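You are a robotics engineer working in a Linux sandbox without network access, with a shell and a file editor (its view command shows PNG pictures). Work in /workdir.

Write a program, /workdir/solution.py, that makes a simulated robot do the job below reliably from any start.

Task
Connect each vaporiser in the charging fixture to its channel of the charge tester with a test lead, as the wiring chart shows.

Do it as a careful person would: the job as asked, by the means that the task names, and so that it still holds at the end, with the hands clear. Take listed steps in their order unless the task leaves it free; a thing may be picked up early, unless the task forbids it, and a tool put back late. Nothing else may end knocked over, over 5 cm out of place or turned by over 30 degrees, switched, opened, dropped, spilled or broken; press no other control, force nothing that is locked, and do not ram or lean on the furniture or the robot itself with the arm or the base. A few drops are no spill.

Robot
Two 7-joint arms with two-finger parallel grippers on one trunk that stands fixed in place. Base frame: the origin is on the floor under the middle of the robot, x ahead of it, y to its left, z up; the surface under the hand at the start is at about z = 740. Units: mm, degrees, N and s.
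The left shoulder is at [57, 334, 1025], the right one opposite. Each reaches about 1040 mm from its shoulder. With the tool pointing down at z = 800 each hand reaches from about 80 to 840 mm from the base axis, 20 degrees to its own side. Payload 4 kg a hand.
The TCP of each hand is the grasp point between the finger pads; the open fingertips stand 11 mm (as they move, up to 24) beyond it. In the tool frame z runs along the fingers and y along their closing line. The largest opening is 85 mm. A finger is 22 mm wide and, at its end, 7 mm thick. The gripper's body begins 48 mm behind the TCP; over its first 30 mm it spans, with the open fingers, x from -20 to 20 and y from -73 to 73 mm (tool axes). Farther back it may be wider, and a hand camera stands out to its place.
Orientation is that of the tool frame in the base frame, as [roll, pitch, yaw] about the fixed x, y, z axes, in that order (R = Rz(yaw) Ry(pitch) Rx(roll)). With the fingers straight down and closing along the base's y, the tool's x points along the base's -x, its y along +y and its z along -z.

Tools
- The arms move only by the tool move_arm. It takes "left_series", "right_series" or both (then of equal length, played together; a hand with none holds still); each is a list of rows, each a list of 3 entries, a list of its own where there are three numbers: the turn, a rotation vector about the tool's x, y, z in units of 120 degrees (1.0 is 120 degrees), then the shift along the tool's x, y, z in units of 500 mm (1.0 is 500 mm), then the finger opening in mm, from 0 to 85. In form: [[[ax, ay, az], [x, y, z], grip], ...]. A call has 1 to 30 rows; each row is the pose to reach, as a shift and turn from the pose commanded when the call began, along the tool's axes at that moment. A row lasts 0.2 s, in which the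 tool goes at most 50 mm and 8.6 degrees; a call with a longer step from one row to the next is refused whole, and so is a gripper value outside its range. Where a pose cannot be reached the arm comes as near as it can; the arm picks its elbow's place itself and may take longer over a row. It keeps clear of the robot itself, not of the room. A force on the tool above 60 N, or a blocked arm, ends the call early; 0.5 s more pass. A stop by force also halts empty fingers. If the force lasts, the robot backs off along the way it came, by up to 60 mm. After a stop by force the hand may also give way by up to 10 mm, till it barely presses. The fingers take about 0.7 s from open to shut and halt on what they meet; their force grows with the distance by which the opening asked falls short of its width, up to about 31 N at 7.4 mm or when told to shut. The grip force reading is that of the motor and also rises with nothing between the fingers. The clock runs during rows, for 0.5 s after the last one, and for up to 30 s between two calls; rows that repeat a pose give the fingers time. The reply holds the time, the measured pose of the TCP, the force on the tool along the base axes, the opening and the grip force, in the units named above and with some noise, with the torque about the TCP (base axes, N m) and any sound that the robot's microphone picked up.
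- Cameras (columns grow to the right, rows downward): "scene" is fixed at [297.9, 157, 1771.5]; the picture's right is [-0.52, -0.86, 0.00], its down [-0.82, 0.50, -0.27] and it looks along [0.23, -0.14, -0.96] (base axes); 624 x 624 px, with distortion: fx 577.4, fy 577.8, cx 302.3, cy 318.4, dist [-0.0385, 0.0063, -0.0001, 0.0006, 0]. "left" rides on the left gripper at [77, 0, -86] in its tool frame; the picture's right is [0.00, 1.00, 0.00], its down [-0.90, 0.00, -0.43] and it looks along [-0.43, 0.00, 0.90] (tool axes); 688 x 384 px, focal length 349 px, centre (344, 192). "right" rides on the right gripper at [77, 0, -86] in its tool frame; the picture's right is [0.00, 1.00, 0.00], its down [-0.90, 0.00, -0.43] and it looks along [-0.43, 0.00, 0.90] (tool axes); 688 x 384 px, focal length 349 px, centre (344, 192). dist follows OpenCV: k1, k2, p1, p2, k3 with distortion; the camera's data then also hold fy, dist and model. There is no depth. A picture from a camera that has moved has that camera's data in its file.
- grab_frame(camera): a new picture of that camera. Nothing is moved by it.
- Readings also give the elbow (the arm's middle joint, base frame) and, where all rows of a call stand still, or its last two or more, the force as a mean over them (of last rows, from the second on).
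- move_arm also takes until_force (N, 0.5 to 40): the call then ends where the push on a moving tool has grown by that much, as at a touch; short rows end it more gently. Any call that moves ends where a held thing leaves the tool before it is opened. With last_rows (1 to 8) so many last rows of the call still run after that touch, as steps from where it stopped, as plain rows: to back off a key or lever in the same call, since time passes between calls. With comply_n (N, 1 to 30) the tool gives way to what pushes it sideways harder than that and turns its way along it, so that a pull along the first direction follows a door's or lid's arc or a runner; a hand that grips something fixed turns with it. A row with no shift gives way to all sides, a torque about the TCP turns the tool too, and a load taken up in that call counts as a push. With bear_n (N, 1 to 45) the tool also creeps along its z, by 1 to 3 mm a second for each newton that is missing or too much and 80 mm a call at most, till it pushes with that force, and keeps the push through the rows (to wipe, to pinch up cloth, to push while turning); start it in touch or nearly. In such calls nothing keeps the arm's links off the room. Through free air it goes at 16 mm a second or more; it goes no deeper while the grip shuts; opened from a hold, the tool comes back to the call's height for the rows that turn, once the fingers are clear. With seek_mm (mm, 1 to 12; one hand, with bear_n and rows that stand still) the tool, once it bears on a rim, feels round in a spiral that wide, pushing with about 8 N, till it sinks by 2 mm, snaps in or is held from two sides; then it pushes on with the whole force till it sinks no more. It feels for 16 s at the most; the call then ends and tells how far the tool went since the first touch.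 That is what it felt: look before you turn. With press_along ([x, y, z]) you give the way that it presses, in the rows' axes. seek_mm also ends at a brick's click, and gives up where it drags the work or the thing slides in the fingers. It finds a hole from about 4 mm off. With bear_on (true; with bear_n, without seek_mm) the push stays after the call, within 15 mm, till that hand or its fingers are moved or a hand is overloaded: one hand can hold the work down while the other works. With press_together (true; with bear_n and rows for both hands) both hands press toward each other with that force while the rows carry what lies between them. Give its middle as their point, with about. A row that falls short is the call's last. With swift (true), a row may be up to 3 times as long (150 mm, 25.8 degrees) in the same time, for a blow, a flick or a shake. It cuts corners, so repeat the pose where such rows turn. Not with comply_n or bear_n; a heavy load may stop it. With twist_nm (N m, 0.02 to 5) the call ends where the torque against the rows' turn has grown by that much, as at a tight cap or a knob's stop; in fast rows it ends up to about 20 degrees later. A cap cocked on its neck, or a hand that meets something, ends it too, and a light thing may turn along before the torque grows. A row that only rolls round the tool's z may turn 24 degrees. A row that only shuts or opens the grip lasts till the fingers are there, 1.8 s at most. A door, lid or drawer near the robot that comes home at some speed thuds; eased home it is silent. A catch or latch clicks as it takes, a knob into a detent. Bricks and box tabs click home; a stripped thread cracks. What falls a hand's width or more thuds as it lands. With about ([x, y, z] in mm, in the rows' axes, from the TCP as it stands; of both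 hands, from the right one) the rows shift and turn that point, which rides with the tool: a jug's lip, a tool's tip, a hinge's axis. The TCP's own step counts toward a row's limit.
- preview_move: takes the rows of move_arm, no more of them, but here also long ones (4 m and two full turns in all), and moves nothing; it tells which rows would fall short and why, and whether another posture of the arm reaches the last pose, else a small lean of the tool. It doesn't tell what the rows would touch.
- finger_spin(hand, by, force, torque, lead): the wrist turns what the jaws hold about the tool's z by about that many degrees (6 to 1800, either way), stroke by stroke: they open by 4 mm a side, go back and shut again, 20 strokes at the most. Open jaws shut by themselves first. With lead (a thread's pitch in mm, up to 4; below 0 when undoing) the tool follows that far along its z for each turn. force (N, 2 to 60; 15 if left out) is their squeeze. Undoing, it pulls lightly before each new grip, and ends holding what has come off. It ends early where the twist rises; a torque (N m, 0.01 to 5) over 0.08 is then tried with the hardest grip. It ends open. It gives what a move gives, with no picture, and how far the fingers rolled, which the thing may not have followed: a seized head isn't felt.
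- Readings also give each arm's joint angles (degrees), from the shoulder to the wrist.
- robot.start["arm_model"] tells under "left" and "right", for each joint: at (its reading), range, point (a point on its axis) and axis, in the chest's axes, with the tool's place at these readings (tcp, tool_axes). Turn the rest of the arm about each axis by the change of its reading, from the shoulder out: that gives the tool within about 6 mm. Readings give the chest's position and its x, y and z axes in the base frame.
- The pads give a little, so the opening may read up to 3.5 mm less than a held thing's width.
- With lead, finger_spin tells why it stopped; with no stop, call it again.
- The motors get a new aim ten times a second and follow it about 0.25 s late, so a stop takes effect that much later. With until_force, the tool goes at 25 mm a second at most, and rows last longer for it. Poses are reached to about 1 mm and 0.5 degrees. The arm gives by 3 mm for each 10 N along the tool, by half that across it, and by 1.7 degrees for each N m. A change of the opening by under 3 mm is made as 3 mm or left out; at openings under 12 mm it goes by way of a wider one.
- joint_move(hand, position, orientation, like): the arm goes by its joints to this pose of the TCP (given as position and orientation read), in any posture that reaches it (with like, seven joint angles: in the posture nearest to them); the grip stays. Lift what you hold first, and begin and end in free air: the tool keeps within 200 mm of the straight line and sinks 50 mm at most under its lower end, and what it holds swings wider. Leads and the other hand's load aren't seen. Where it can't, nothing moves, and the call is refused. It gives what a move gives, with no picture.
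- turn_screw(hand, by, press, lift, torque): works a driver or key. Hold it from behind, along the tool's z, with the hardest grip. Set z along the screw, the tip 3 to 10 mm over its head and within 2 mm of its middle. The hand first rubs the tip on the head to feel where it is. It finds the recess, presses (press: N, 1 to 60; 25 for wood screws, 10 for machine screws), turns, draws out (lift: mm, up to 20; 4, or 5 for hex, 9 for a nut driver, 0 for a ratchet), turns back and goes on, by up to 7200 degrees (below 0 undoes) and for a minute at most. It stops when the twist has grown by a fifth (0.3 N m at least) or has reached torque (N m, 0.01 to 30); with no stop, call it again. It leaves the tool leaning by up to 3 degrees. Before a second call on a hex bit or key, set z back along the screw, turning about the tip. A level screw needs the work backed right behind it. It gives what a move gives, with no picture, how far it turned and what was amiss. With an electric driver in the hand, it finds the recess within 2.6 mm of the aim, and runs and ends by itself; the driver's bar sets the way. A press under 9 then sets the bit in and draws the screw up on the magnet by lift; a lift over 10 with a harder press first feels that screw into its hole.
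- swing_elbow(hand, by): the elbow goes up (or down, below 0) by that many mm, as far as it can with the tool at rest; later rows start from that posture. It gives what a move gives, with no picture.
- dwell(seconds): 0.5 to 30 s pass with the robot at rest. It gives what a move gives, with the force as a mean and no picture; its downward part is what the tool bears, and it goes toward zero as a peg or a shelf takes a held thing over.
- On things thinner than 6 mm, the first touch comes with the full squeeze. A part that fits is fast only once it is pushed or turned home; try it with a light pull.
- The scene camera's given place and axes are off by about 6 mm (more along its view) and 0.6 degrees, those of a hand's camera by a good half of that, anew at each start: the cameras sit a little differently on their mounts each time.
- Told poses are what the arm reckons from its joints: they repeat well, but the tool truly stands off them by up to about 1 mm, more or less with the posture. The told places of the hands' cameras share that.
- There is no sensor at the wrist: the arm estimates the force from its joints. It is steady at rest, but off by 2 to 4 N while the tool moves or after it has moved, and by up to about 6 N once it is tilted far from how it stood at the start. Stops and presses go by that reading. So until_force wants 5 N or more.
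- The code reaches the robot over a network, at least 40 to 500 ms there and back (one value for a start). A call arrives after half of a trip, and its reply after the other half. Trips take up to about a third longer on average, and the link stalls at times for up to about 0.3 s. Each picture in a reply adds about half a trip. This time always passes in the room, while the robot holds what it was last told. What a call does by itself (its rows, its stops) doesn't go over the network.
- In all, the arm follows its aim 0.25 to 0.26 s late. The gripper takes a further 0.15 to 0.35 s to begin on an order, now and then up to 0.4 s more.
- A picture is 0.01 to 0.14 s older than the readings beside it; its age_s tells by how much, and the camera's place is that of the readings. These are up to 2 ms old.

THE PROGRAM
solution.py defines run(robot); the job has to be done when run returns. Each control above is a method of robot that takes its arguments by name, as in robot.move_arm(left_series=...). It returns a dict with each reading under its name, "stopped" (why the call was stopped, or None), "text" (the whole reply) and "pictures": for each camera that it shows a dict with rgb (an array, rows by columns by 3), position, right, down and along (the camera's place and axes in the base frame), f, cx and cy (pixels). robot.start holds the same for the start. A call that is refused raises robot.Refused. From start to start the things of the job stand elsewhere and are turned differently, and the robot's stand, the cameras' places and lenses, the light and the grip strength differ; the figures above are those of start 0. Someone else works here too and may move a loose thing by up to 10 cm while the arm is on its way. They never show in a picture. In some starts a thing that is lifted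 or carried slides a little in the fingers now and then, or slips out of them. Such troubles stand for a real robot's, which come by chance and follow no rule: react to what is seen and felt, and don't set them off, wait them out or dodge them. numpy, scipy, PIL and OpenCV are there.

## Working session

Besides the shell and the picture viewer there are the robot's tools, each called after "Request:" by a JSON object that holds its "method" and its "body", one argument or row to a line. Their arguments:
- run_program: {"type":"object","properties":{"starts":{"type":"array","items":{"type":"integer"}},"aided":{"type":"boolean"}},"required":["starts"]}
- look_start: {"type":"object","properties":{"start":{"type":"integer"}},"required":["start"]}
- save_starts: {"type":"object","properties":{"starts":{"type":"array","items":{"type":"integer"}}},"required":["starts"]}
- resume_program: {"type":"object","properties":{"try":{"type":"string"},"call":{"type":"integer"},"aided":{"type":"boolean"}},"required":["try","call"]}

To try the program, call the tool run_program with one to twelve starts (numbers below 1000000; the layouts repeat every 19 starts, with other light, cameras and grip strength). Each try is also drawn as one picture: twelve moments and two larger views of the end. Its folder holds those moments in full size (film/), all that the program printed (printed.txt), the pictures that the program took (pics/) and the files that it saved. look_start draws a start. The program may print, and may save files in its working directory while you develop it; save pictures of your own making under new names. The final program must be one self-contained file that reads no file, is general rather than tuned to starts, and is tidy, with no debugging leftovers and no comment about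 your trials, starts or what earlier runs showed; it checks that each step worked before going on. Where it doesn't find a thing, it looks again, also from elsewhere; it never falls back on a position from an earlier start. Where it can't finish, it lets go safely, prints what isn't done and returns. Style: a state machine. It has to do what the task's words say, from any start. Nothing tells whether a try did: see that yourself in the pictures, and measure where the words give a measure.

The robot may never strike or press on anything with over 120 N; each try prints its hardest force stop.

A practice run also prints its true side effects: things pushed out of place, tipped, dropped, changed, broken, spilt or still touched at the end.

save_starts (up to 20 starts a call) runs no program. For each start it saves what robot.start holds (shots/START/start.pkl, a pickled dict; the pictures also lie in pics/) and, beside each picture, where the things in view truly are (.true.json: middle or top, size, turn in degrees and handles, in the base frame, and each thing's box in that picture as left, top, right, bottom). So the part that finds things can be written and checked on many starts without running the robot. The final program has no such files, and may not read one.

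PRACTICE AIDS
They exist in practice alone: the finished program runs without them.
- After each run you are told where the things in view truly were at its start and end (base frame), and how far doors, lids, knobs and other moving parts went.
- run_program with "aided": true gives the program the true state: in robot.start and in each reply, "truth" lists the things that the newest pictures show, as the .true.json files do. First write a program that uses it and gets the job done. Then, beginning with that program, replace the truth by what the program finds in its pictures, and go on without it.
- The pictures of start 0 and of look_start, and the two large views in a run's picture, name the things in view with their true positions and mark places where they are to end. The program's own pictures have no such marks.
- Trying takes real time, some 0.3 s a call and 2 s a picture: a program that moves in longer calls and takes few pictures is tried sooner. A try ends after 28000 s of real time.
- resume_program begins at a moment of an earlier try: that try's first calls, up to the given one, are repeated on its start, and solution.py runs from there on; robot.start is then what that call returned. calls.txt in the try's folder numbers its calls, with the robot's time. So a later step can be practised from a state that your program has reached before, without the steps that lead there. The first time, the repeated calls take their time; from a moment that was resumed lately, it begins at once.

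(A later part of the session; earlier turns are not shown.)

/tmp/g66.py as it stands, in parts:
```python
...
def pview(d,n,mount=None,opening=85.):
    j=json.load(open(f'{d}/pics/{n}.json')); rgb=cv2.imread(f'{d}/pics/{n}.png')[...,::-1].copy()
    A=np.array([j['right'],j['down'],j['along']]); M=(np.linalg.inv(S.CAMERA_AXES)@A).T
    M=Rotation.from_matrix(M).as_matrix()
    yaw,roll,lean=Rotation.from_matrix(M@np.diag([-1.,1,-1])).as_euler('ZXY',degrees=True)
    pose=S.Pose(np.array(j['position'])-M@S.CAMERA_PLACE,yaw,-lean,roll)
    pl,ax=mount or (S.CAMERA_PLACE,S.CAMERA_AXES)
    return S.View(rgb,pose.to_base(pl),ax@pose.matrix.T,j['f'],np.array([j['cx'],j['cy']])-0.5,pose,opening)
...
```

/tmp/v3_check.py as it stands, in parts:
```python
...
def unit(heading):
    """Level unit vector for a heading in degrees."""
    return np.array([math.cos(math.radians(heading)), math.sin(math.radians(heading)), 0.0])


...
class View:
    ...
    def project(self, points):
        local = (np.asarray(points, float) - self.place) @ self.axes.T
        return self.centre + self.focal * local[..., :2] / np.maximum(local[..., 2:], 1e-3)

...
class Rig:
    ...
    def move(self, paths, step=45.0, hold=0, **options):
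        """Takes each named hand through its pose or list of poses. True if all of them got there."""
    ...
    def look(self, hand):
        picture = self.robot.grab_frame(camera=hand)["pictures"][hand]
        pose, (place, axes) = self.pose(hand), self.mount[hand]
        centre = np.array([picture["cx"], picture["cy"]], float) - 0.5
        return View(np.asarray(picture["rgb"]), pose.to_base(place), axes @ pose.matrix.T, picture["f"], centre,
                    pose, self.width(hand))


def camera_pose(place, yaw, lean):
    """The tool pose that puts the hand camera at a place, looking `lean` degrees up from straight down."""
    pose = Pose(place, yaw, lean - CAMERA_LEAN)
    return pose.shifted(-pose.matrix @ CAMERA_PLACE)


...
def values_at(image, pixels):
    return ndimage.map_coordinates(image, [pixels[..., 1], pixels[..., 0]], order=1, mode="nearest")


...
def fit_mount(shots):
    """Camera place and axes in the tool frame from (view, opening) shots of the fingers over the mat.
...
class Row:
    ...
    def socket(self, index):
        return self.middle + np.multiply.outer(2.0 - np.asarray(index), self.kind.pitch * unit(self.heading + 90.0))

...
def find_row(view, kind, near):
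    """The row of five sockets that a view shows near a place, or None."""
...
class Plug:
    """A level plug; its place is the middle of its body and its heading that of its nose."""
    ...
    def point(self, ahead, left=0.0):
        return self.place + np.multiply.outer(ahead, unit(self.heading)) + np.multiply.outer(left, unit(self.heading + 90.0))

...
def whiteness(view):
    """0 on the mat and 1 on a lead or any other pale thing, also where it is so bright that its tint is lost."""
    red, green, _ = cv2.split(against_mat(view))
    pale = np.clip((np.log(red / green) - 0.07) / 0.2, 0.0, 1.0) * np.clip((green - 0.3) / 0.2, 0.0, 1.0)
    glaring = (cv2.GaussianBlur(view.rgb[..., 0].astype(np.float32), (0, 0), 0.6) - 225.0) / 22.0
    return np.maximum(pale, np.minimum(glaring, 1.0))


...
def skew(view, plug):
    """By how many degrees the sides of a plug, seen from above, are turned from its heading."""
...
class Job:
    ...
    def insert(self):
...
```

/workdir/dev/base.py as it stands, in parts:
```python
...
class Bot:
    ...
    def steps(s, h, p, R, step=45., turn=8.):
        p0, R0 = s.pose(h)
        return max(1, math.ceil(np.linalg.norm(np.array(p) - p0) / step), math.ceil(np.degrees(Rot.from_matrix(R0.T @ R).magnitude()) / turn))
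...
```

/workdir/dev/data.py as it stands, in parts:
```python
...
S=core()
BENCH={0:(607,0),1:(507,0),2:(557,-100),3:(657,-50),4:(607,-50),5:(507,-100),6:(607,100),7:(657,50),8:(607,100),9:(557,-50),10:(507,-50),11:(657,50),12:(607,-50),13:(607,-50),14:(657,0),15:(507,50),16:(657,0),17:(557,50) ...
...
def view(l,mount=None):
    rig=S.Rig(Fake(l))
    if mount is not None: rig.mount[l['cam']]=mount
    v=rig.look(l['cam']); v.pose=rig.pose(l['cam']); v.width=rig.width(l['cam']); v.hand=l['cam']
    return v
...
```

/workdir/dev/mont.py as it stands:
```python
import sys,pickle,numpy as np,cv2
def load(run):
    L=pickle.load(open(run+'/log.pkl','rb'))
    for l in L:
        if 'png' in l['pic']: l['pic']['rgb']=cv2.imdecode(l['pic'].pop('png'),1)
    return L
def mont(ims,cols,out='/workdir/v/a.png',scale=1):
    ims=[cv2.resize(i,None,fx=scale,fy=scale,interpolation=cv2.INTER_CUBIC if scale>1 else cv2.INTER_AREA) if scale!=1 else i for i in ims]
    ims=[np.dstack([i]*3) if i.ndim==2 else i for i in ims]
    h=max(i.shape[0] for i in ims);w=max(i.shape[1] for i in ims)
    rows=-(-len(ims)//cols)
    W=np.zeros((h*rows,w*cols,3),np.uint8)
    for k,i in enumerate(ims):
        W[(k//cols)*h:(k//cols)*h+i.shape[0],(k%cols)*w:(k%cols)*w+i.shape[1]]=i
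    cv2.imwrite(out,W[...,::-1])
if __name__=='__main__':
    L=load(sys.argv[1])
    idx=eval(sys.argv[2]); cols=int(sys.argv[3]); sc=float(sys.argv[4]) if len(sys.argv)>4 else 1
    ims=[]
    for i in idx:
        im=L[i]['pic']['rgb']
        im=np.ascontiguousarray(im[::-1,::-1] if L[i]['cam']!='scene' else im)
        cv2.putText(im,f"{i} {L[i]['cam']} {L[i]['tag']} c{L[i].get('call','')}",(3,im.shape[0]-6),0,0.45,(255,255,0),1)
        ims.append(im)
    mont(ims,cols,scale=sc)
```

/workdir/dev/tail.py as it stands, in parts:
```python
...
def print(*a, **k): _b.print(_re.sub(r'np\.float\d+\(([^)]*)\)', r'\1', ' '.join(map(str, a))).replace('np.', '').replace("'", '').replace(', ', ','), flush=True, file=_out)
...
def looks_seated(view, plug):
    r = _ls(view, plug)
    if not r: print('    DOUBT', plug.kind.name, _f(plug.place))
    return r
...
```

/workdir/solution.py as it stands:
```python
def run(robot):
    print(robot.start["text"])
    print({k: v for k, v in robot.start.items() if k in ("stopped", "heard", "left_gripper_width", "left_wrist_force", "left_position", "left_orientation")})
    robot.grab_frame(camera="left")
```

Request:
{"method": "resume_program", "body": {
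  "try": "044_start98",
  "call": 51,
  "aided": true
}}

```text
start 98: the program ran to its end; ended at 60 s after 1 calls; force stops 0; side effects: test lead a is still touched; test lead b is still touched; picture: runs/046_start98/film.png
truly, at the start (base frame, mm): test lead middle [385.0, -6.0, 742.0]; small plug middle [382.0, 223.0, 744.0], turned 1.0 degrees; large plug middle [389.0, -237.0, 744.0], turned -179.0 degrees; test lead middle [448.0, -56.0, 742.0]; small plug middle [451.0, 173.0, 744.0], turned -1.0 degrees; large plug middle [446.0, -287.0, 744.0], turned 179.0 degrees; test lead middle [486.0, -19.0, 742.0]; small plug middle [487.0, 209.0, 744.0], turned 0.0 degrees; large plug middle [486.0, -250.0, 744.0], turned 180.0 degrees; test lead middle [552.0, -115.0, 742.0]; small plug middle [536.0, 113.0, 744.0], turned 4.0 degrees; large plug middle [568.0, -345.0, 744.0], turned -176.0 degrees; test lead middle [628.0, -103.0, 742.0]; small plug middle [617.0, 125.0, 744.0], turned 2.0 degrees; large plug middle [637.0, -334.0, 744.0], turned -178.0 degrees; pink vaporiser middle [642.0, -415.0, 795.0], turned -96.0 degrees
truly, at the end (base frame, mm): test lead middle [385.0, -6.0, 742.0]; small plug middle [382.0, 223.0, 744.0], turned 1.0 degrees; large plug middle [389.0, -237.0, 744.0], turned -179.0 degrees; test lead middle [448.0, -56.0, 742.0]; small plug middle [451.0, 173.0, 744.0], turned -1.0 degrees; large plug middle [446.0, -287.0, 744.0], turned 179.0 degrees; test lead middle [486.0, -19.0, 742.0]; small plug middle [487.0, 209.0, 744.0], turned 0.0 degrees; large plug middle [486.0, -250.0, 744.0], turned 180.0 degrees; test lead middle [552.0, -115.0, 742.0]; small plug middle [536.0, 113.0, 744.0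], turned 4.0 degrees; large plug middle [568.0, -345.0, 744.0], turned -176.0 degrees; test lead middle [507.0, -52.0, 772.0]; small plug middle [642.0, 44.0, 781.0], turned -90.0 degrees; large plug middle [509.0, -155.0, 843.0], turned -90.0 degrees; wiring chart middle [905.0, 21.0, 873.0], turned -86.0 degrees
clock: 59.8
left_position: [641.3, 46.2, 802.4]
left_orientation: [-174.8, -1.9, 179.5]
left_wrist_force: [-0.7, -1.1, -0.9]
left_torque: [0.14, 0.02, 0.13]
left_gripper_width: 13.2
left_grasp_force: 42.1
left_joint angles: [14.7, 60.8, -21.7, 55.6, 14.7, 65.6, 148.6]
left_elbow: [416.1, 242.0, 1232.1]
right_position: [507.8, -155.0, 864.1]
right_orientation: [179.8, -9.9, -180.0]
right_wrist_force: [1.6, -1.9, -0.5]
right_torque: [0.36, 0.02, 0.05]
right_gripper_width: 17.2
right_grasp_force: 41.7
right_joint angles: [9.1, 41.5, -17.0, 83.9, 7.9, 65.2, 153.2]
right_elbow: [335.0, -291.0, 1341.1]
left joints allow a turn about the tool's z of: [40.0, -360.0]
chest position: [0.0, -0.0, 1024.7]
chest axes: [[1.0, 0.0, 0.0], [0.0, 1.0, 0.0], [0.0, 0.0, 1.0]]
stopped in row 13 (left hand): the force on the tool changed by as much as was asked; the commanded pose now lies on the row's line, as far along as the tool got
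{'stopped': "stopped in row 13 (left hand): the force on the tool changed by as much as was asked; the commanded pose now lies on the row's line, as far along as the tool got", 'left_position': [641.3, 46.2, 802.4], 'left_orientation': [-174.8, -1.9, 179.5], 'left_wrist_force': [-0.7, -1.1, -0.9], 'left_gripper_width': 13.2}
```

Request:
{"method": "resume_program", "body": {
  "try": "044_start98",
  "call": 54,
  "aided": true
}}

```text
start 98: the program ran to its end; ended at 63 s after 1 calls; force stops 0; side effects: test lead b is still touched; picture: runs/047_start98/film.png
truly, at the start (base frame, mm): test lead middle [385.0, -6.0, 742.0]; small plug middle [382.0, 223.0, 744.0], turned 1.0 degrees; large plug middle [389.0, -237.0, 744.0], turned -179.0 degrees; test lead middle [448.0, -56.0, 742.0]; small plug middle [451.0, 173.0, 744.0], turned -1.0 degrees; large plug middle [446.0, -287.0, 744.0], turned 179.0 degrees; test lead middle [486.0, -19.0, 742.0]; small plug middle [487.0, 209.0, 744.0], turned 0.0 degrees; large plug middle [486.0, -250.0, 744.0], turned 180.0 degrees; test lead middle [552.0, -115.0, 742.0]; small plug middle [536.0, 113.0, 744.0], turned 4.0 degrees; large plug middle [568.0, -345.0, 744.0], turned -176.0 degrees; test lead middle [628.0, -103.0, 742.0]; small plug middle [617.0, 125.0, 744.0], turned 2.0 degrees; large plug middle [637.0, -334.0, 744.0], turned -178.0 degrees; pink vaporiser middle [642.0, -415.0, 795.0], turned -96.0 degrees
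truly, at the end (base frame, mm): test lead middle [385.0, -6.0, 742.0]; small plug middle [382.0, 223.0, 744.0], turned 1.0 degrees; large plug middle [389.0, -237.0, 744.0], turned -179.0 degrees; test lead middle [448.0, -56.0, 742.0]; small plug middle [451.0, 173.0, 744.0], turned -1.0 degrees; large plug middle [446.0, -287.0, 744.0], turned 179.0 degrees; test lead middle [486.0, -19.0, 742.0]; small plug middle [487.0, 209.0, 744.0], turned 0.0 degrees; large plug middle [486.0, -250.0, 744.0], turned 180.0 degrees; test lead middle [552.0, -115.0, 742.0]; small plug middle [536.0, 113.0, 744.0], turned 4.0 degrees; large plug middle [568.0, -345.0, 744.0], turned -176.0 degrees; test lead middle [510.0, -53.0, 773.0]; small plug middle [641.0, 45.0, 781.0], turned -94.0 degrees; large plug middle [523.0, -155.0, 843.0], turned -90.0 degrees; pink vaporiser middle [642.0, -415.0, 795.0], turned -96.0 degrees
clock: 63.2
left_position: [521.6, 44.5, 863.5]
left_orientation: [-180.0, -10.1, 179.9]
left_wrist_force: [2.0, -2.1, -1.2]
left_torque: [0.18, 0.43, 0.1]
left_gripper_width: 0.0
left_grasp_force: 30.7
left_joint angles: [17.5, 49.8, -23.5, 69.0, 12.7, 72.8, 140.8]
left_elbow: [366.1, 240.0, 1299.1]
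right_position: [522.3, -155.2, 863.8]
right_orientation: [179.8, -9.9, -180.0]
right_wrist_force: [-1.2, -1.8, -1.4]
right_torque: [0.23, -0.26, 0.16]
right_gripper_width: 17.2
right_grasp_force: 41.7
right_joint angles: [9.0, 43.1, -16.9, 80.7, 8.2, 66.9, 153.8]
right_elbow: [344.0, -291.0, 1333.1]
left joints allow a turn about the tool's z of: [60.0, -360.0]
right joints allow a turn about the tool's z of: [360.0, -60.0]
chest position: [0.0, -0.0, 1024.7]
chest axes: [[1.0, 0.0, 0.0], [0.0, 1.0, 0.0], [0.0, 0.0, 1.0]]
{'stopped': None, 'left_position': [521.6, 44.5, 863.5], 'left_orientation': [-180.0, -10.1, 179.9], 'left_wrist_force': [2.0, -2.1, -1.2], 'left_gripper_width': 0.0}
```

```bash
cd /workdir && cp dev/final_v3.py solution.py && cat /tmp/g66.py | head -40; cat /tmp/ed.py; cat py; cat runs/045_start98/log.txt | cut -c1-200; ls runs | tr '\n' ' '
```

```text
from data import *
import json
from scipy.spatial.transform import Rotation
def pview(d,n,mount=None,opening=85.):
    j=json.load(open(f'{d}/pics/{n}.json')); rgb=cv2.imread(f'{d}/pics/{n}.png')[...,::-1].copy()
    A=np.array([j['right'],j['down'],j['along']]); M=(np.linalg.inv(S.CAMERA_AXES)@A).T
    M=Rotation.from_matrix(M).as_matrix()
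    yaw,roll,lean=Rotation.from_matrix(M@np.diag([-1.,1,-1])).as_euler('ZXY',degrees=True)
    pose=S.Pose(np.array(j['position'])-M@S.CAMERA_PLACE,yaw,-lean,roll)
    pl,ax=mount or (S.CAMERA_PLACE,S.CAMERA_AXES)
    return S.View(rgb,pose.to_base(pl),ax@pose.matrix.T,j['f'],np.array([j['cx'],j['cy']])-0.5,pose,opening)
if __name__=='__main__':
    d='runs/036_start66'
    m=S.fit_mount([(pview(d,'009_right'),30.),(pview(d,'012_right'),85.)]); print(m[0])
    inside=np.array([-4.,0,S.fingertip(17)+0.7-4.5])
    for g in ([141],[151],[240,242,244],[254,256,258],[268,270,272],[290,292,294],[450,452,454],[461,463,465],[475,477,479],[499,501,503],[616,618],[626,628]):
        vs=[pview(d,'%03d_right'%k,m,17.) for k in g]
        print(g,S.fit_held_plug(vs,S.LARGE,inside,0.0))
    T=[]
    for k in (141,244,294,454,479,503,618):
        v=pview(d,'%03d_right'%k,m,17.); c=v.project(v.tool.to_base(inside)); x,y=int(c[0]),int(c[1])
        im=cv2.resize(v.rgb[y-85:y+55,x-30:x+30],None,fx=3.5*1,fy=3.5*1,interpolation=cv2.INTER_CUBIC); T.append(np.clip(im*1.35,0,255).astype(np.uint8))
    mont(T,7)
def edit(path, pairs):
    t = open(path).read()
    for a, b in pairs:
        assert t.count(a) == 1, (path, t.count(a), a)
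        t = t.replace(a, b)
    open(path, 'w').write(t)
def between(path, a, b, new):
    t = open(path).read(); assert t.count(a) == 1, (t.count(a), a); i = t.index(a); j = t.index(b, i + 1)
    open(path, 'w').write(t[:i] + new + t[j:])
#!/bin/bash
PYTHONPATH=/workdir/dev:$PYTHONPATH exec python3 "$@"
[15] 18s find_sockets -> read_wiring [([656.9,140.3,778.0],0.1),([657.0,-145.1,779.5],-0.2)]
    leads [([(451,172,1.0),(445,-285,0.96)],True_),([(616,125,0.99),(637,-332,0.94)],True_),([(486,209,0.98),(485,-248,0.93)],True_),([(535,113,0.98),(568,-344,0.93)],True_),([(381,222,0.97),(388,-235
[27] 30s choose -> pick (True_,False_,[([614.7,123.3,764.5] y92 t0 r-4,17.0,9),([637.3,-328.7,765.0] y-88 t0 r0,27.0,0)])
[38] 45s pick -> lift ([([613.7,123.2,765.2] y92 t0 r-8,19.0,0.95),([636.5,-329.5,765.0] y-88 t0 r0,27.0,0.93)],[13.6,16.8])
    G s t0 r-5 [0.4]  
    G l t0 r0 [1.8,0.5]  
    G l t0 r0 [1.3]  
    leads [([(450,172,1.0),(445,-285,0.95)],True_),([(486,209,0.98),(485,-249,0.92)],True_),([(535,113,0.97),(568,-344,0.93)],True_),([(381,222,0.97),(388,-235,0.97)],True_)]
[73] 84s choose -> pick (True_,False_,[([535.6,111.8,765.1] y94 t0 r0,23.0,0),([567.9,-340.2,765.0] y-86 t0 r0,27.0,0)])
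[85] 99s pick -> lift ([([535.9,111.8,765.1] y94 t0 r0,23.0,0.94),([567.7,-340.7,765.0] y-86 t0 r0,27.0,0.86)],[12.8,16.8])
    G s t0 r0 [0.4]  
    G l t0 r0 [0.3]  
    G l t0 r0 [0.3]  
real 203
003_start0 004_start0 005_start0 006_start0 007_start14 008_start0 009_start18 009_start7 010_start0 010_start1 010_start2 010_start3 010_start4 010_start5 010_start6 010_start8 010_start9 011_start10 011_start11 011_start12 011_start13 011_start14 011_start15 011_start16 011_start17 012_start0 013_start1 013_start12 013_start14 013_start8 014_start0 014_start1 014_start14 014_start18 015_start14 015_start16 015_start18 015_start4 015_start6 015_start7 016_start19 016_start28 016_start29 016_start32 016_start34 016_start35 017_start11 017_start12 017_start14 017_start18 017_start3 017_start4 017_start6 017_start7 018_start14 018_start4 018_start7 019_start14 019_start7 020_start12 020_start14 020_start7 021_start39 021_start40 021_start42 021_start44 021_start45 021_start46 021_start50 021_start52 021_start55 021_start56 022_start56 023_start1 023_start2 023_start3 024_start52 025_start52 026_start52 027_start52 028_start56 029_start56 030_start12 030_start18 030_start29 030_start35 030_start4 030_start52 030_start56 030_start7 031_start56 032_start56 033_start56 034_start56 035_start56 036_start57 036_start58 036_start59 036_start60 036_start61 036_start62 036_start63 036_start64 036_start65 036_start66 037_start66 038_start67 038_start68 038_start69 038_start70 038_start71 038_start72 038_start73 038_start74 038_start75 038_start94 039_start66 039_start67 039_start70 039_start71 039_start78 039_start80 039_start89 039_start90 040_start70 041_start70 042_start70 043_start70 044_start100 044_start101 044_start102 044_start103 044_start95 044_start96 044_start97 044_start98 044_start99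 045_start98 046_start98 047_start98 
```

```bash
cd /workdir && cat > /tmp/empty.py <<'E'
import sys; sys.path.insert(0,'/tmp')
from g66 import *
import os
from multiprocessing import Pool
def one(d):
    st=int(d.split('start')[1]); F,y0=BENCH[st%19]
    ns=sorted((os.path.basename(p)[:-4] for p in glob.glob(f'{d}/pics/*.png') if 'scene' not in p),key=lambda n:int(n.split('_')[0]))
    L=[n for n in ns if 'left' in n]; R=[n for n in ns if 'right' in n]
    M={'left':S.fit_mount([(pview(d,L[2]),30.),(pview(d,L[3]),85.)]),'right':S.fit_mount([(pview(d,R[1]),30.),(pview(d,R[2]),85.)])}
    out=[]
    for n in ns[8:]:
        j=json.load(open(f'{d}/pics/{n}.json'))
        if j['along'][2]<-0.995 and abs(j['position'][2]-1019)<6:
            hand=n.split('_')[1]; kind=S.SMALL if hand=='left' else S.LARGE
            if M[hand] is None: continue
            v=pview(d,n,M[hand]); white=S.whiteness(v)
            row=S.Row(kind,np.array([F,y0+(190 if hand=='left' else -95),778.7]),0.)
            vals=[]
            for i in range(5):
                pl=row.socket(i)-[kind.length/2,0,0]; plug=S.Plug(kind,np.r_[pl[:2],780.],0.)
                sides=np.array([-1.,1.])*(kind.width/2-1.8)
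                vals.append(float(np.mean([S.values_at(white,v.project(plug.point(a-kind.length/2,sides))) for a in (3.,6.,9.)])))
            out.append((d,n,vals))
    return out
if __name__=='__main__':
    res=sum(Pool(4).map(one,sorted(glob.glob('runs/036_*')+glob.glob('runs/038_*')+glob.glob('runs/044_*'))),[])
    a=np.array([v for _,_,vs in res for v in vs]); print(len(a),np.histogram(a,np.arange(0,1.11,0.1))[0])
    for d,n,vs in res:
        if any(0.35<v<0.85 for v in vs): print(d,n,np.round(vs,2))
E
time ./py /tmp/empty.py
cat > solution.py <<'E'
E
(cat src/*.py; cat <<'E'

def run(robot):
    rig = Rig(robot)
    for back, aside in ((28.0, 0.0), (45.0, 15.0)):
        rig.move({kind.hand: camera_pose(np.array([657., y, 778.7]) + [-back, aside * SIDE[kind.hand], 240.0], 90.0 * SIDE[kind.hand], 0.0)
                  for kind, y in ((SMALL, 140.), (LARGE, -145.))}, hold=1)
        rig.look("left"); rig.look("right")
E
) > solution.py
```

```text
1860 [800   2   0   0   0  11   2   3  20 228 794]
runs/036_start58 308_left [1.   0.98 0.84 0.91 0.95]
runs/036_start60 099_left [0.   0.   0.   0.   0.79]
runs/036_start60 147_left [0.   0.   0.   0.51 0.88]
runs/036_start60 198_left [0.   0.   0.58 0.54 0.92]
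runs/036_start60 245_left [0.   0.73 0.53 0.51 0.83]
runs/036_start60 292_left [0.89 0.7  0.5  0.53 0.87]
runs/036_start61 184_right [0.   0.   0.94 0.   0.58]
runs/036_start61 233_right [0.   0.   0.92 0.81 0.55]
runs/036_start61 281_right [1.   0.   0.87 0.79 0.54]
runs/036_start61 327_right [1.   1.   0.84 0.62 0.52]
runs/044_start98 815_left [0.   0.86 0.82 0.96 1.  ]
real	0m8.665s
user	0m14.945s
sys	0m1.148s
```

Request:
{"method": "resume_program", "body": {
  "try": "044_start98",
  "call": 62,
  "aided": true
}}

```text
start 98: the program ran to its end; ended at 81 s after 6 calls; force stops 0; side effects: none; picture: runs/048_start98/film.png
truly, at the start (base frame, mm): test lead middle [385.0, -6.0, 742.0]; small plug middle [382.0, 223.0, 744.0], turned 1.0 degrees; large plug middle [389.0, -237.0, 744.0], turned -179.0 degrees; test lead middle [448.0, -56.0, 742.0]; small plug middle [451.0, 173.0, 744.0], turned -1.0 degrees; large plug middle [446.0, -287.0, 744.0], turned 179.0 degrees; test lead middle [486.0, -19.0, 742.0]; small plug middle [487.0, 209.0, 744.0], turned 0.0 degrees; large plug middle [486.0, -250.0, 744.0], turned 180.0 degrees; test lead middle [552.0, -115.0, 742.0]; small plug middle [536.0, 113.0, 744.0], turned 4.0 degrees; large plug middle [568.0, -345.0, 744.0], turned -176.0 degrees; test lead middle [628.0, -103.0, 742.0]; small plug middle [617.0, 125.0, 744.0], turned 2.0 degrees; large plug middle [637.0, -334.0, 744.0], turned -178.0 degrees; pink vaporiser middle [642.0, -415.0, 795.0], turned -96.0 degrees
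truly, at the end (base frame, mm): test lead middle [385.0, -6.0, 742.0]; small plug middle [382.0, 223.0, 744.0], turned 1.0 degrees; large plug middle [389.0, -237.0, 744.0], turned -179.0 degrees; test lead middle [448.0, -56.0, 742.0]; small plug middle [451.0, 173.0, 744.0], turned -1.0 degrees; large plug middle [446.0, -287.0, 744.0], turned 179.0 degrees; test lead middle [486.0, -19.0, 742.0]; small plug middle [487.0, 209.0, 744.0], turned 0.0 degrees; large plug middle [486.0, -250.0, 744.0], turned 180.0 degrees; test lead middle [552.0, -115.0, 742.0]; small plug middle [536.0, 113.0, 744.0], turned 4.0 degrees; large plug middle [568.0, -345.0, 744.0], turned -176.0 degrees; test lead middle [553.0, -127.0, 752.0]; small plug middle [641.0, 45.0, 781.0], turned -93.0 degrees; large plug middle [527.0, -354.0, 746.0], turned -179.0 degrees; pink vaporiser middle [642.0, -415.0, 795.0], turned -96.0 degrees
```

```bash
cd /workdir && ls runs/048_start98/pics | head -20 && cat > /tmp/pos.py <<'E'
import sys; sys.path.insert(0,'/tmp')
from g66 import *
import os
d0='runs/044_start98'; d='runs/048_start98'
ns=sorted((os.path.basename(p)[:-4] for p in glob.glob(f'{d0}/pics/*.png') if 'scene' not in p),key=lambda n:int(n.split('_')[0]))
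L=[n for n in ns if 'left' in n]
M=S.fit_mount([(pview(d0,L[2]),30.),(pview(d0,L[3]),85.)])
T=[]
for p in sorted(glob.glob(f'{d}/pics/*left.png'))[-2:]:
    v=pview(d,os.path.basename(p)[:-4],M); white=S.whiteness(v); kind=S.SMALL
    row=S.Row(kind,np.array([656.9,140.3,778.0]),0.1); vals=[]
    for i in range(5):
        pl=row.socket(i)-[kind.length/2,0,0]; plug=S.Plug(kind,np.r_[pl[:2],780.],0.)
        sides=np.array([-1.,1.])*(kind.width/2-1.8)
        vals.append(float(np.mean([S.values_at(white,v.project(plug.point(a-kind.length/2,sides))) for a in (3.,6.,9.)])))
    print(p,np.round(vals,2),S.looks_seated(v,plug)); T.append(v.rgb)
mont(T,2)
E
./py /tmp/pos.py
```

```text
080_left.json
080_left.png
081_right.json
081_right.png
083_left.json
083_left.png
084_right.json
084_right.png
runs/048_start98/pics/080_left.png [0. 0. 0. 0. 1.] True
runs/048_start98/pics/083_left.png [0. 0. 0. 0. 1.] True
```

View /workdir/v/a.png

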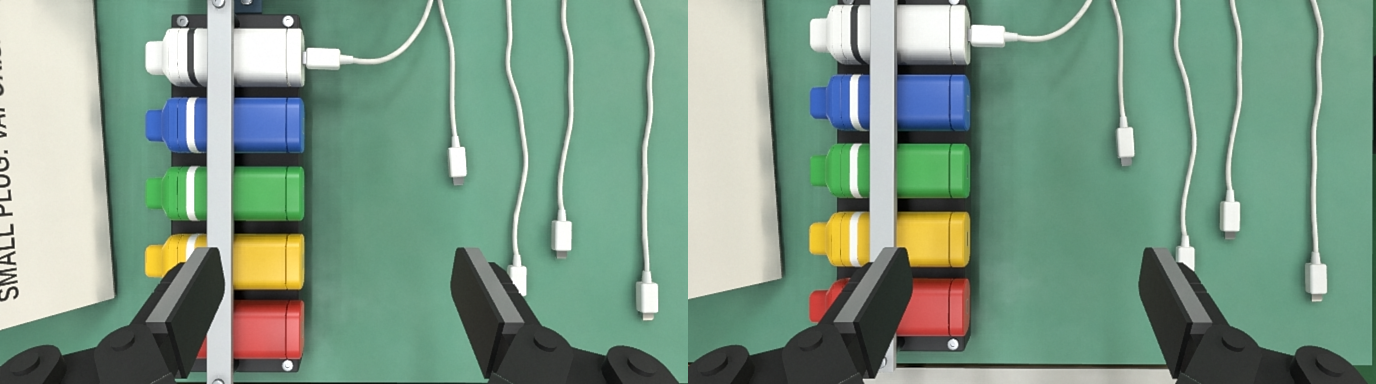

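```bash
cd /workdir && cat dev/data.py | head -60; cat > /tmp/edge.py <<'E'
import sys; sys.path.insert(0,'/tmp')
from g66 import *
import os, pickle
from multiprocessing import Pool
def rear(v,plug):
    white=S.whiteness(v); kind=plug.kind
    sides=np.array([-1.,1.])*(kind.width/2-1.8); steps=np.arange(-6,8,0.1)
    prof=np.array([S.values_at(white,v.project(plug.point(-a-kind.length/2,sides))) for a in steps])
    return [float(steps[np.argmax(p<0.5)]) if (p<0.5).any() else 9. for p in prof.T], float(prof[:30].mean())
def setup(d):
    st=int(d.split('start')[1]); F,y0=BENCH[st%19]
    ns=sorted((os.path.basename(p)[:-4] for p in glob.glob(f'{d}/pics/*.png') if 'scene' not in p),key=lambda n:int(n.split('_')[0]))
    L=[n for n in ns if 'left' in n]; R=[n for n in ns if 'right' in n]
    M={'left':S.fit_mount([(pview(d,L[2]),30.),(pview(d,L[3]),85.)]),'right':S.fit_mount([(pview(d,R[1]),30.),(pview(d,R[2]),85.)])}
    rows={}
    for n in ns[8:16]:
        j=json.load(open(f'{d}/pics/{n}.json')); hand=n.split('_')[1]; kind=S.SMALL if hand=='left' else S.LARGE
        if abs(j['along'][2]+0.707)<0.02 and M[hand] is not None:
            r=S.find_row(pview(d,n,M[hand]),kind,np.array([F,y0+(190 if hand=='left' else -95),778.7]))
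            if r is not None: rows[hand]=r
    return ns,M,rows
def seat(row,i):
    pl=row.socket(i)-row.kind.length/2*S.unit(row.heading); return S.Plug(row.kind,np.r_[pl[:2],780.],row.heading)
def one(d):
    ns,M,rows=setup(d); out=[]
    for n in ns[8:]:
        j=json.load(open(f'{d}/pics/{n}.json')); hand=n.split('_')[1]
        if j['along'][2]<-0.995 and abs(j['position'][2]-1019)<6 and hand in rows:
            v=pview(d,n,M[hand])
            for i in range(5):
                e,b=rear(v,seat(rows[hand],i))
                if b>0.3: out.append((d,n,i,e,b,S.skew(v,seat(rows[hand],i))))
    return out
if __name__=='__main__':
    ds=sorted(glob.glob('runs/036_*')+glob.glob('runs/038_*')+glob.glob('runs/044_*'))
    res=Pool(4).map(one,ds); pickle.dump(res,open('/tmp/edge.pkl','wb'))
    for d,r in zip(ds,res):
        s=d
        for h in ('left','right'):
            e=np.array([x[3] for x in r if h in x[1]])
            if len(e): s+='  %s n%d min-side %.1f..%.1f  max-side %.1f..%.1f'%(h[0],len(e),e.min(1).min(),e.min(1).max(),e.max(1).min(),e.max(1).max())
        print(s)
    ns,M,rows=setup('runs/044_start98')
    for n in ('080_left','083_left'):
        v=pview('runs/048_start98',n,M['left']); print(n,rear(v,seat(rows['left'],4)),S.skew(v,seat(rows['left'],4)))
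E
time ./py /tmp/edge.py
```

```text
import sys,glob,numpy as np,cv2,importlib.util
sys.path.insert(0,'/workdir/dev')
from mont import load,mont
np.set_printoptions(suppress=True,linewidth=200,precision=2)
def core():
    src=''.join(open(f).read() for f in sorted(glob.glob('/workdir/src/*.py')))
    open('/workdir/dev/core.py','w').write(src)
    import core as c
    return c
S=core()
BENCH={0:(607,0),1:(507,0),2:(557,-100),3:(657,-50),4:(607,-50),5:(507,-100),6:(607,100),7:(657,50),8:(607,100),9:(557,-50),10:(507,-50),11:(657,50),12:(607,-50),13:(607,-50),14:(657,0),15:(507,50),16:(657,0),17:(557,50),18:(657,-50)}
RUNS={int(r.split('start')[1]):r for r in sorted(glob.glob('/workdir/runs/009_*')+glob.glob('/workdir/runs/010_*')+glob.glob('/workdir/runs/011_*'))}
class Fake:
    def __init__(s,l): s.start=l['state']; s.l=l
    def grab_frame(s,camera): return {'pictures':{camera:s.l['pic']}}
def view(l,mount=None):
    rig=S.Rig(Fake(l))
    if mount is not None: rig.mount[l['cam']]=mount
    v=rig.look(l['cam']); v.pose=rig.pose(l['cam']); v.width=rig.width(l['cam']); v.hand=l['cam']
    return v
def up(im): return np.ascontiguousarray(im[::-1,::-1])
def mounts(L):
    m={}
    for h in S.HANDS:
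        c=[l for l in L if l['tag']=='calibrate' and l['cam']==h]
        if len(c)>=2: m[h]=S.fit_mount([(view(c[-2]),30.0),(view(c[-1]),85.0)])
    return m
def room_of(L,i,st,seated=None,m=None):
    F,y0=BENCH[st%19]; m=m or mounts(L)
    views=[view(l,m[l['cam']]) for l in L[i:i+6]]
    rows={S.SMALL:S.Row(S.SMALL,np.array([F,y0+190,778.7]),0.),S.LARGE:S.Row(S.LARGE,np.array([F,y0-95,778.7]),0.)}
    mid=np.array([F,y0+190.])
    mm=S.MatMap(views,mid-[345,680],mid+[80,210],740.)
    return S.Room(mm,rows,seated or {k:set() for k in S.KINDS})
def show_room(room,plugs=()):
    mm=room.map
    im=np.dstack([mm.white*255,np.maximum(mm.white*255,room.floor*70),np.maximum(mm.white*255,room.heights*2)]).astype(np.uint8)
    for p in plugs:
        c=(p.place[:2]-mm.low); cv2.circle(im,(int(c[1]),int(c[0])),12,(255,0,0) if p.kind is S.SMALL else (255,255,0),1)
    return up(im)
def show_room(room,plugs=()):
    mm=room.map; w=mm.white*160
    im=np.dstack([w,np.maximum(w,room.floor*70),w]).astype(np.uint8)
    im[...,2]=np.where(room.heights>0,120+room.heights,im[...,2]); im[...,0]=np.where(room.heights>100,255,im[...,0]); im[~mm.seen]//=2
    for p in plugs:
        c=(p.place[:2]-mm.low); cv2.circle(im,(int(c[1]),int(c[0])),12,(255,0,0) if p.kind is S.SMALL else (255,255,0),1)
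    return up(im)
runs/036_start57  r n15 min-side -1.1..-0.1  max-side -0.3..0.2
runs/036_start58  r n15 min-side 0.2..0.8  max-side 0.5..0.9
runs/036_start59  r n20 min-side -1.4..-0.3  max-side -0.6..-0.1
runs/036_start60  r n15 min-side -0.8..0.3  max-side -0.4..0.5
runs/036_start61  r n15 min-side 0.5..2.0  max-side 1.8..2.2
runs/036_start62  r n15 min-side 0.1..0.6  max-side 0.3..0.7
runs/036_start63  r n16 min-side -0.3..0.2  max-side 0.1..0.7
runs/036_start64  r n15 min-side -1.3..-0.5  max-side -0.8..-0.0
runs/036_start65  r n16 min-side -0.9..-0.0  max-side -0.4..0.3
runs/036_start66  r n31 min-side -0.0..0.6  max-side 0.2..0.8
runs/038_start67  r n22 min-side -1.3..-0.5  max-side -0.6..-0.2
runs/038_start68  r n15 min-side 0.4..0.8  max-side 0.9..1.2
runs/038_start69  r n15 min-side -0.2..0.2  max-side 0.2..0.6
runs/038_start70  r n25 min-side -1.1..-0.2  max-side -0.4..0.4
runs/038_start71  r n27 min-side -1.1..0.1  max-side -0.0..1.0
runs/038_start72  r n19 min-side 1.4..1.9  max-side 1.6..2.2
runs/038_start73  r n15 min-side -1.5..-0.4  max-side -0.8..-0.1
runs/038_start74  r n15 min-side -0.3..0.3  max-side 0.2..0.7
runs/038_start75  r n15 min-side -0.7..-0.3  max-side -0.4..-0.0
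runs/038_start94  l n15 min-side -1.0..-0.2  max-side 3.7..9.0  r n15 min-side -1.0..0.4  max-side 0.1..0.9
runs/044_start100  r n17 min-side 0.5..1.2  max-side 0.6..1.3
runs/044_start101  r n15 min-side -0.1..0.1  max-side -0.0..0.4
runs/044_start102  r n15 min-side -0.3..0.4  max-side 0.3..1.0
runs/044_start103  r n15 min-side -1.1..-0.0  max-side -0.0..0.4
runs/044_start95  r n15 min-side -1.7..-1.1  max-side -1.0..-0.6
runs/044_start96  r n15 min-side 0.3..0.6  max-side 0.3..0.8
runs/044_start97  r n15 min-side -0.1..0.5  max-side 0.1..0.5
runs/044_start98  r n51 min-side 0.4..1.6  max-side 1.1..1.7
runs/044_start99  r n15 min-side -0.3..0.6  max-side -0.0..0.6Traceback (most recent call last):
  File "/tmp/edge.py", line 45, in <module>
    v=pview('runs/048_start98',n,M['left']); print(n,rear(v,seat(rows['left'],4)),S.skew(v,seat(rows['left'],4)))
                                                                 ~~~~^^^^^^^^
KeyError: 'left'

real	0m17.454s
user	0m30.828s
sys	0m1.678s
```

```bash
cd /workdir && cat runs/044_start98/pics/$(ls runs/044_start98/pics | grep left.json | sed -n 5p) | head -c 600; echo; sed -i 's/for n in ns\[8:16\]/for n in ns[6:16]/' /tmp/edge.py && cat > /tmp/edge2.py <<'E'
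import sys; sys.path.insert(0,'/tmp')
from edge import *
def overhang(view, plug):
    kind = plug.kind
    behinds, lefts = np.mgrid[-10.0:9.0:0.25, -kind.width / 2.0 - 2.0:kind.width / 2.0 + 2.1:0.5]
    white = S.values_at(S.whiteness(view), view.project(plug.point(-kind.length / 2.0 - behinds, lefts)))
    widths = 0.5 * white.sum(axis=1)
    body = np.median(widths[:24])
    if body < 0.6 * kind.width: return None, body
    return behinds[np.argmax(np.r_[widths[:-1], 0.0] < 0.78 * body), 0], body
def one(d):
    ns,M,rows=setup(d); out=[]
    for n in ns[8:]:
        j=json.load(open(f'{d}/pics/{n}.json')); hand=n.split('_')[1]
        if j['along'][2]<-0.995 and abs(j['position'][2]-1019)<6 and hand in rows:
            v=pview(d,n,M[hand]); r=[overhang(v,seat(rows[hand],i)) for i in range(5)]
            out.append((d,n,[x[0] for x in r],[x[1] for x in r],[S.skew(v,seat(rows[hand],i)) if r[i][0] is not None else 0 for i in range(5)]))
    return out
if __name__=='__main__':
    ds=sorted(glob.glob('runs/036_*')+glob.glob('runs/038_*')+glob.glob('runs/044_*'))
    res=sum(Pool(4).map(one,ds),[]); dev=[]
    for d,n,ends,bodies,sk in res:
        e=[x for x in ends if x is not None]; usual=np.median([0.]+e); dv=[x-usual for x in e]; dev+=dv
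        if any(abs(x)>1.0 for x in dv) or np.abs(sk).max()>2.7: print(d,n,ends,np.round(bodies,1),sk)
    print(np.histogram(dev,np.arange(-2,2.1,.25))[0])
    for h in ('left','right'): print(np.histogram([b for r in res if h in r[1] for b in r[3]],np.arange(0,22,1))[0])
    ns,M,rows=setup('runs/044_start98')
    for n in ('080_left','083_left'):
        v=pview('runs/048_start98',n,M['left']); print(n,overhang(v,seat(rows['left'],4)),S.skew(v,seat(rows['left'],4)))
    print([r[1:3] for r in res if 'start98' in r[0] and 'left' in r[1]])
E
time ./py /tmp/edge2.py
```

```text
{"position": [525.4, 136.7, 930.1], "right": [-0.0033, 1.0, 0.0026], "down": [0.705, 0.0005, 0.7092], "along": [0.7092, 0.0042, -0.705], "f": 348.6, "cx": 344.0, "cy": 192.0, "age_s": 0.038}
runs/044_start98 476_left [None, None, np.float64(1.25), np.float64(1.5), np.float64(1.75)] [ 0.   0.  14.2 15.  16. ] [0, 0, np.float64(0.0), np.float64(0.0), np.float64(-3.0)]
runs/044_start98 533_left [None, None, np.float64(1.5), np.float64(1.75), np.float64(2.0)] [ 0.   0.  14.3 14.9 15.8] [0, 0, np.float64(0.0), np.float64(0.0), np.float64(-3.0)]
runs/044_start98 564_left [None, None, np.float64(1.5), np.float64(1.75), np.float64(1.75)] [ 0.   0.  14.2 14.8 16. ] [0, 0, np.float64(0.0), np.float64(0.0), np.float64(-3.0)]
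runs/044_start98 598_left [None, None, np.float64(1.25), np.float64(1.5), np.float64(1.75)] [ 0.   0.  14.3 14.9 15.9] [0, 0, np.float64(-0.5), np.float64(0.0), np.float64(-3.0)]
runs/044_start98 629_left [None, None, np.float64(1.25), np.float64(1.5), np.float64(1.5)] [ 0.   0.  14.1 14.8 16. ] [0, 0, np.float64(0.0), np.float64(0.0), np.float64(-3.0)]
runs/044_start98 632_left [None, None, np.float64(1.75), np.float64(2.0), np.float64(2.0)] [ 0.   0.  14.4 15.3 16.2] [0, 0, np.float64(0.0), np.float64(0.0), np.float64(-3.0)]
[  0   0   0   0   0   0  23 189 699 127  15   5   0   0   0   0]
[391  10   0   0   0   0   0   0   0   0   0   0   4  45 249 175  56   0   0   0   0]
[401   0   0   0   0   0   0   0   0   0   0   0   0   0   0   0   0  42 298 188   1]
080_left (np.float64(3.5), np.float32(15.948079)) -2.5
083_left (np.float64(3.75), np.float32(16.372223)) -2.5
[('382_left', [None, None, None, None, np.float64(1.75)]), ('429_left', [None, None, None, np.float64(1.75), np.float64(1.75)]), ('476_left', [None, None, np.float64(1.25), np.float64(1.5), np.float64(1.75)]), ('504_left', [None, None, np.float64(1.5), np.float64(1.75), np.float64(1.75)]), ('533_left', [None, None, np.float64(1.5), np.float64(1.75), np.float64(2.0)]), ('564_left', [None, None, np.float64(1.5), np.float64(1.75), np.float64(1.75)]), ('567_left', [None, None, np.float64(1.25), np.float64(1.5), np.float64(1.5)]), ('598_left', [None, None, np.float64(1.25), np.float64(1.5), np.float64(1.75)]), ('629_left', [None, None, np.float64(1.25), np.float64(1.5), np.float64(1.5)]), ('632_left', [None, None, np.float64(1.75), np.float64(2.0), np.float64(2.0)]), ('648_left', [None, None, np.float64(1.25), np.float64(1.75), np.float64(1.5)]), ('679_left', [None, None, np.float64(1.5), np.float64(1.5), np.float64(1.5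)]), ('695_left', [None, None, np.float64(1.25), np.float64(1.5), np.float64(1.5)]), ('723_left', [None, None, np.float64(1.25), np.float64(1.5), np.float64(1.25)]), ('765_left', [None, None, np.float64(1.5), np.float64(1.75), np.float64(1.75)]), ('815_left', [None, np.float64(1.5), np.float64(1.5), np.float64(1.75), np.float64(1.5)]), ('864_left', [np.float64(1.25), np.float64(1.5), np.float64(1.5), np.float64(1.5), np.float64(1.5)])]
real	0m29.041s
user	0m51.127s
sys	0m2.647s
```

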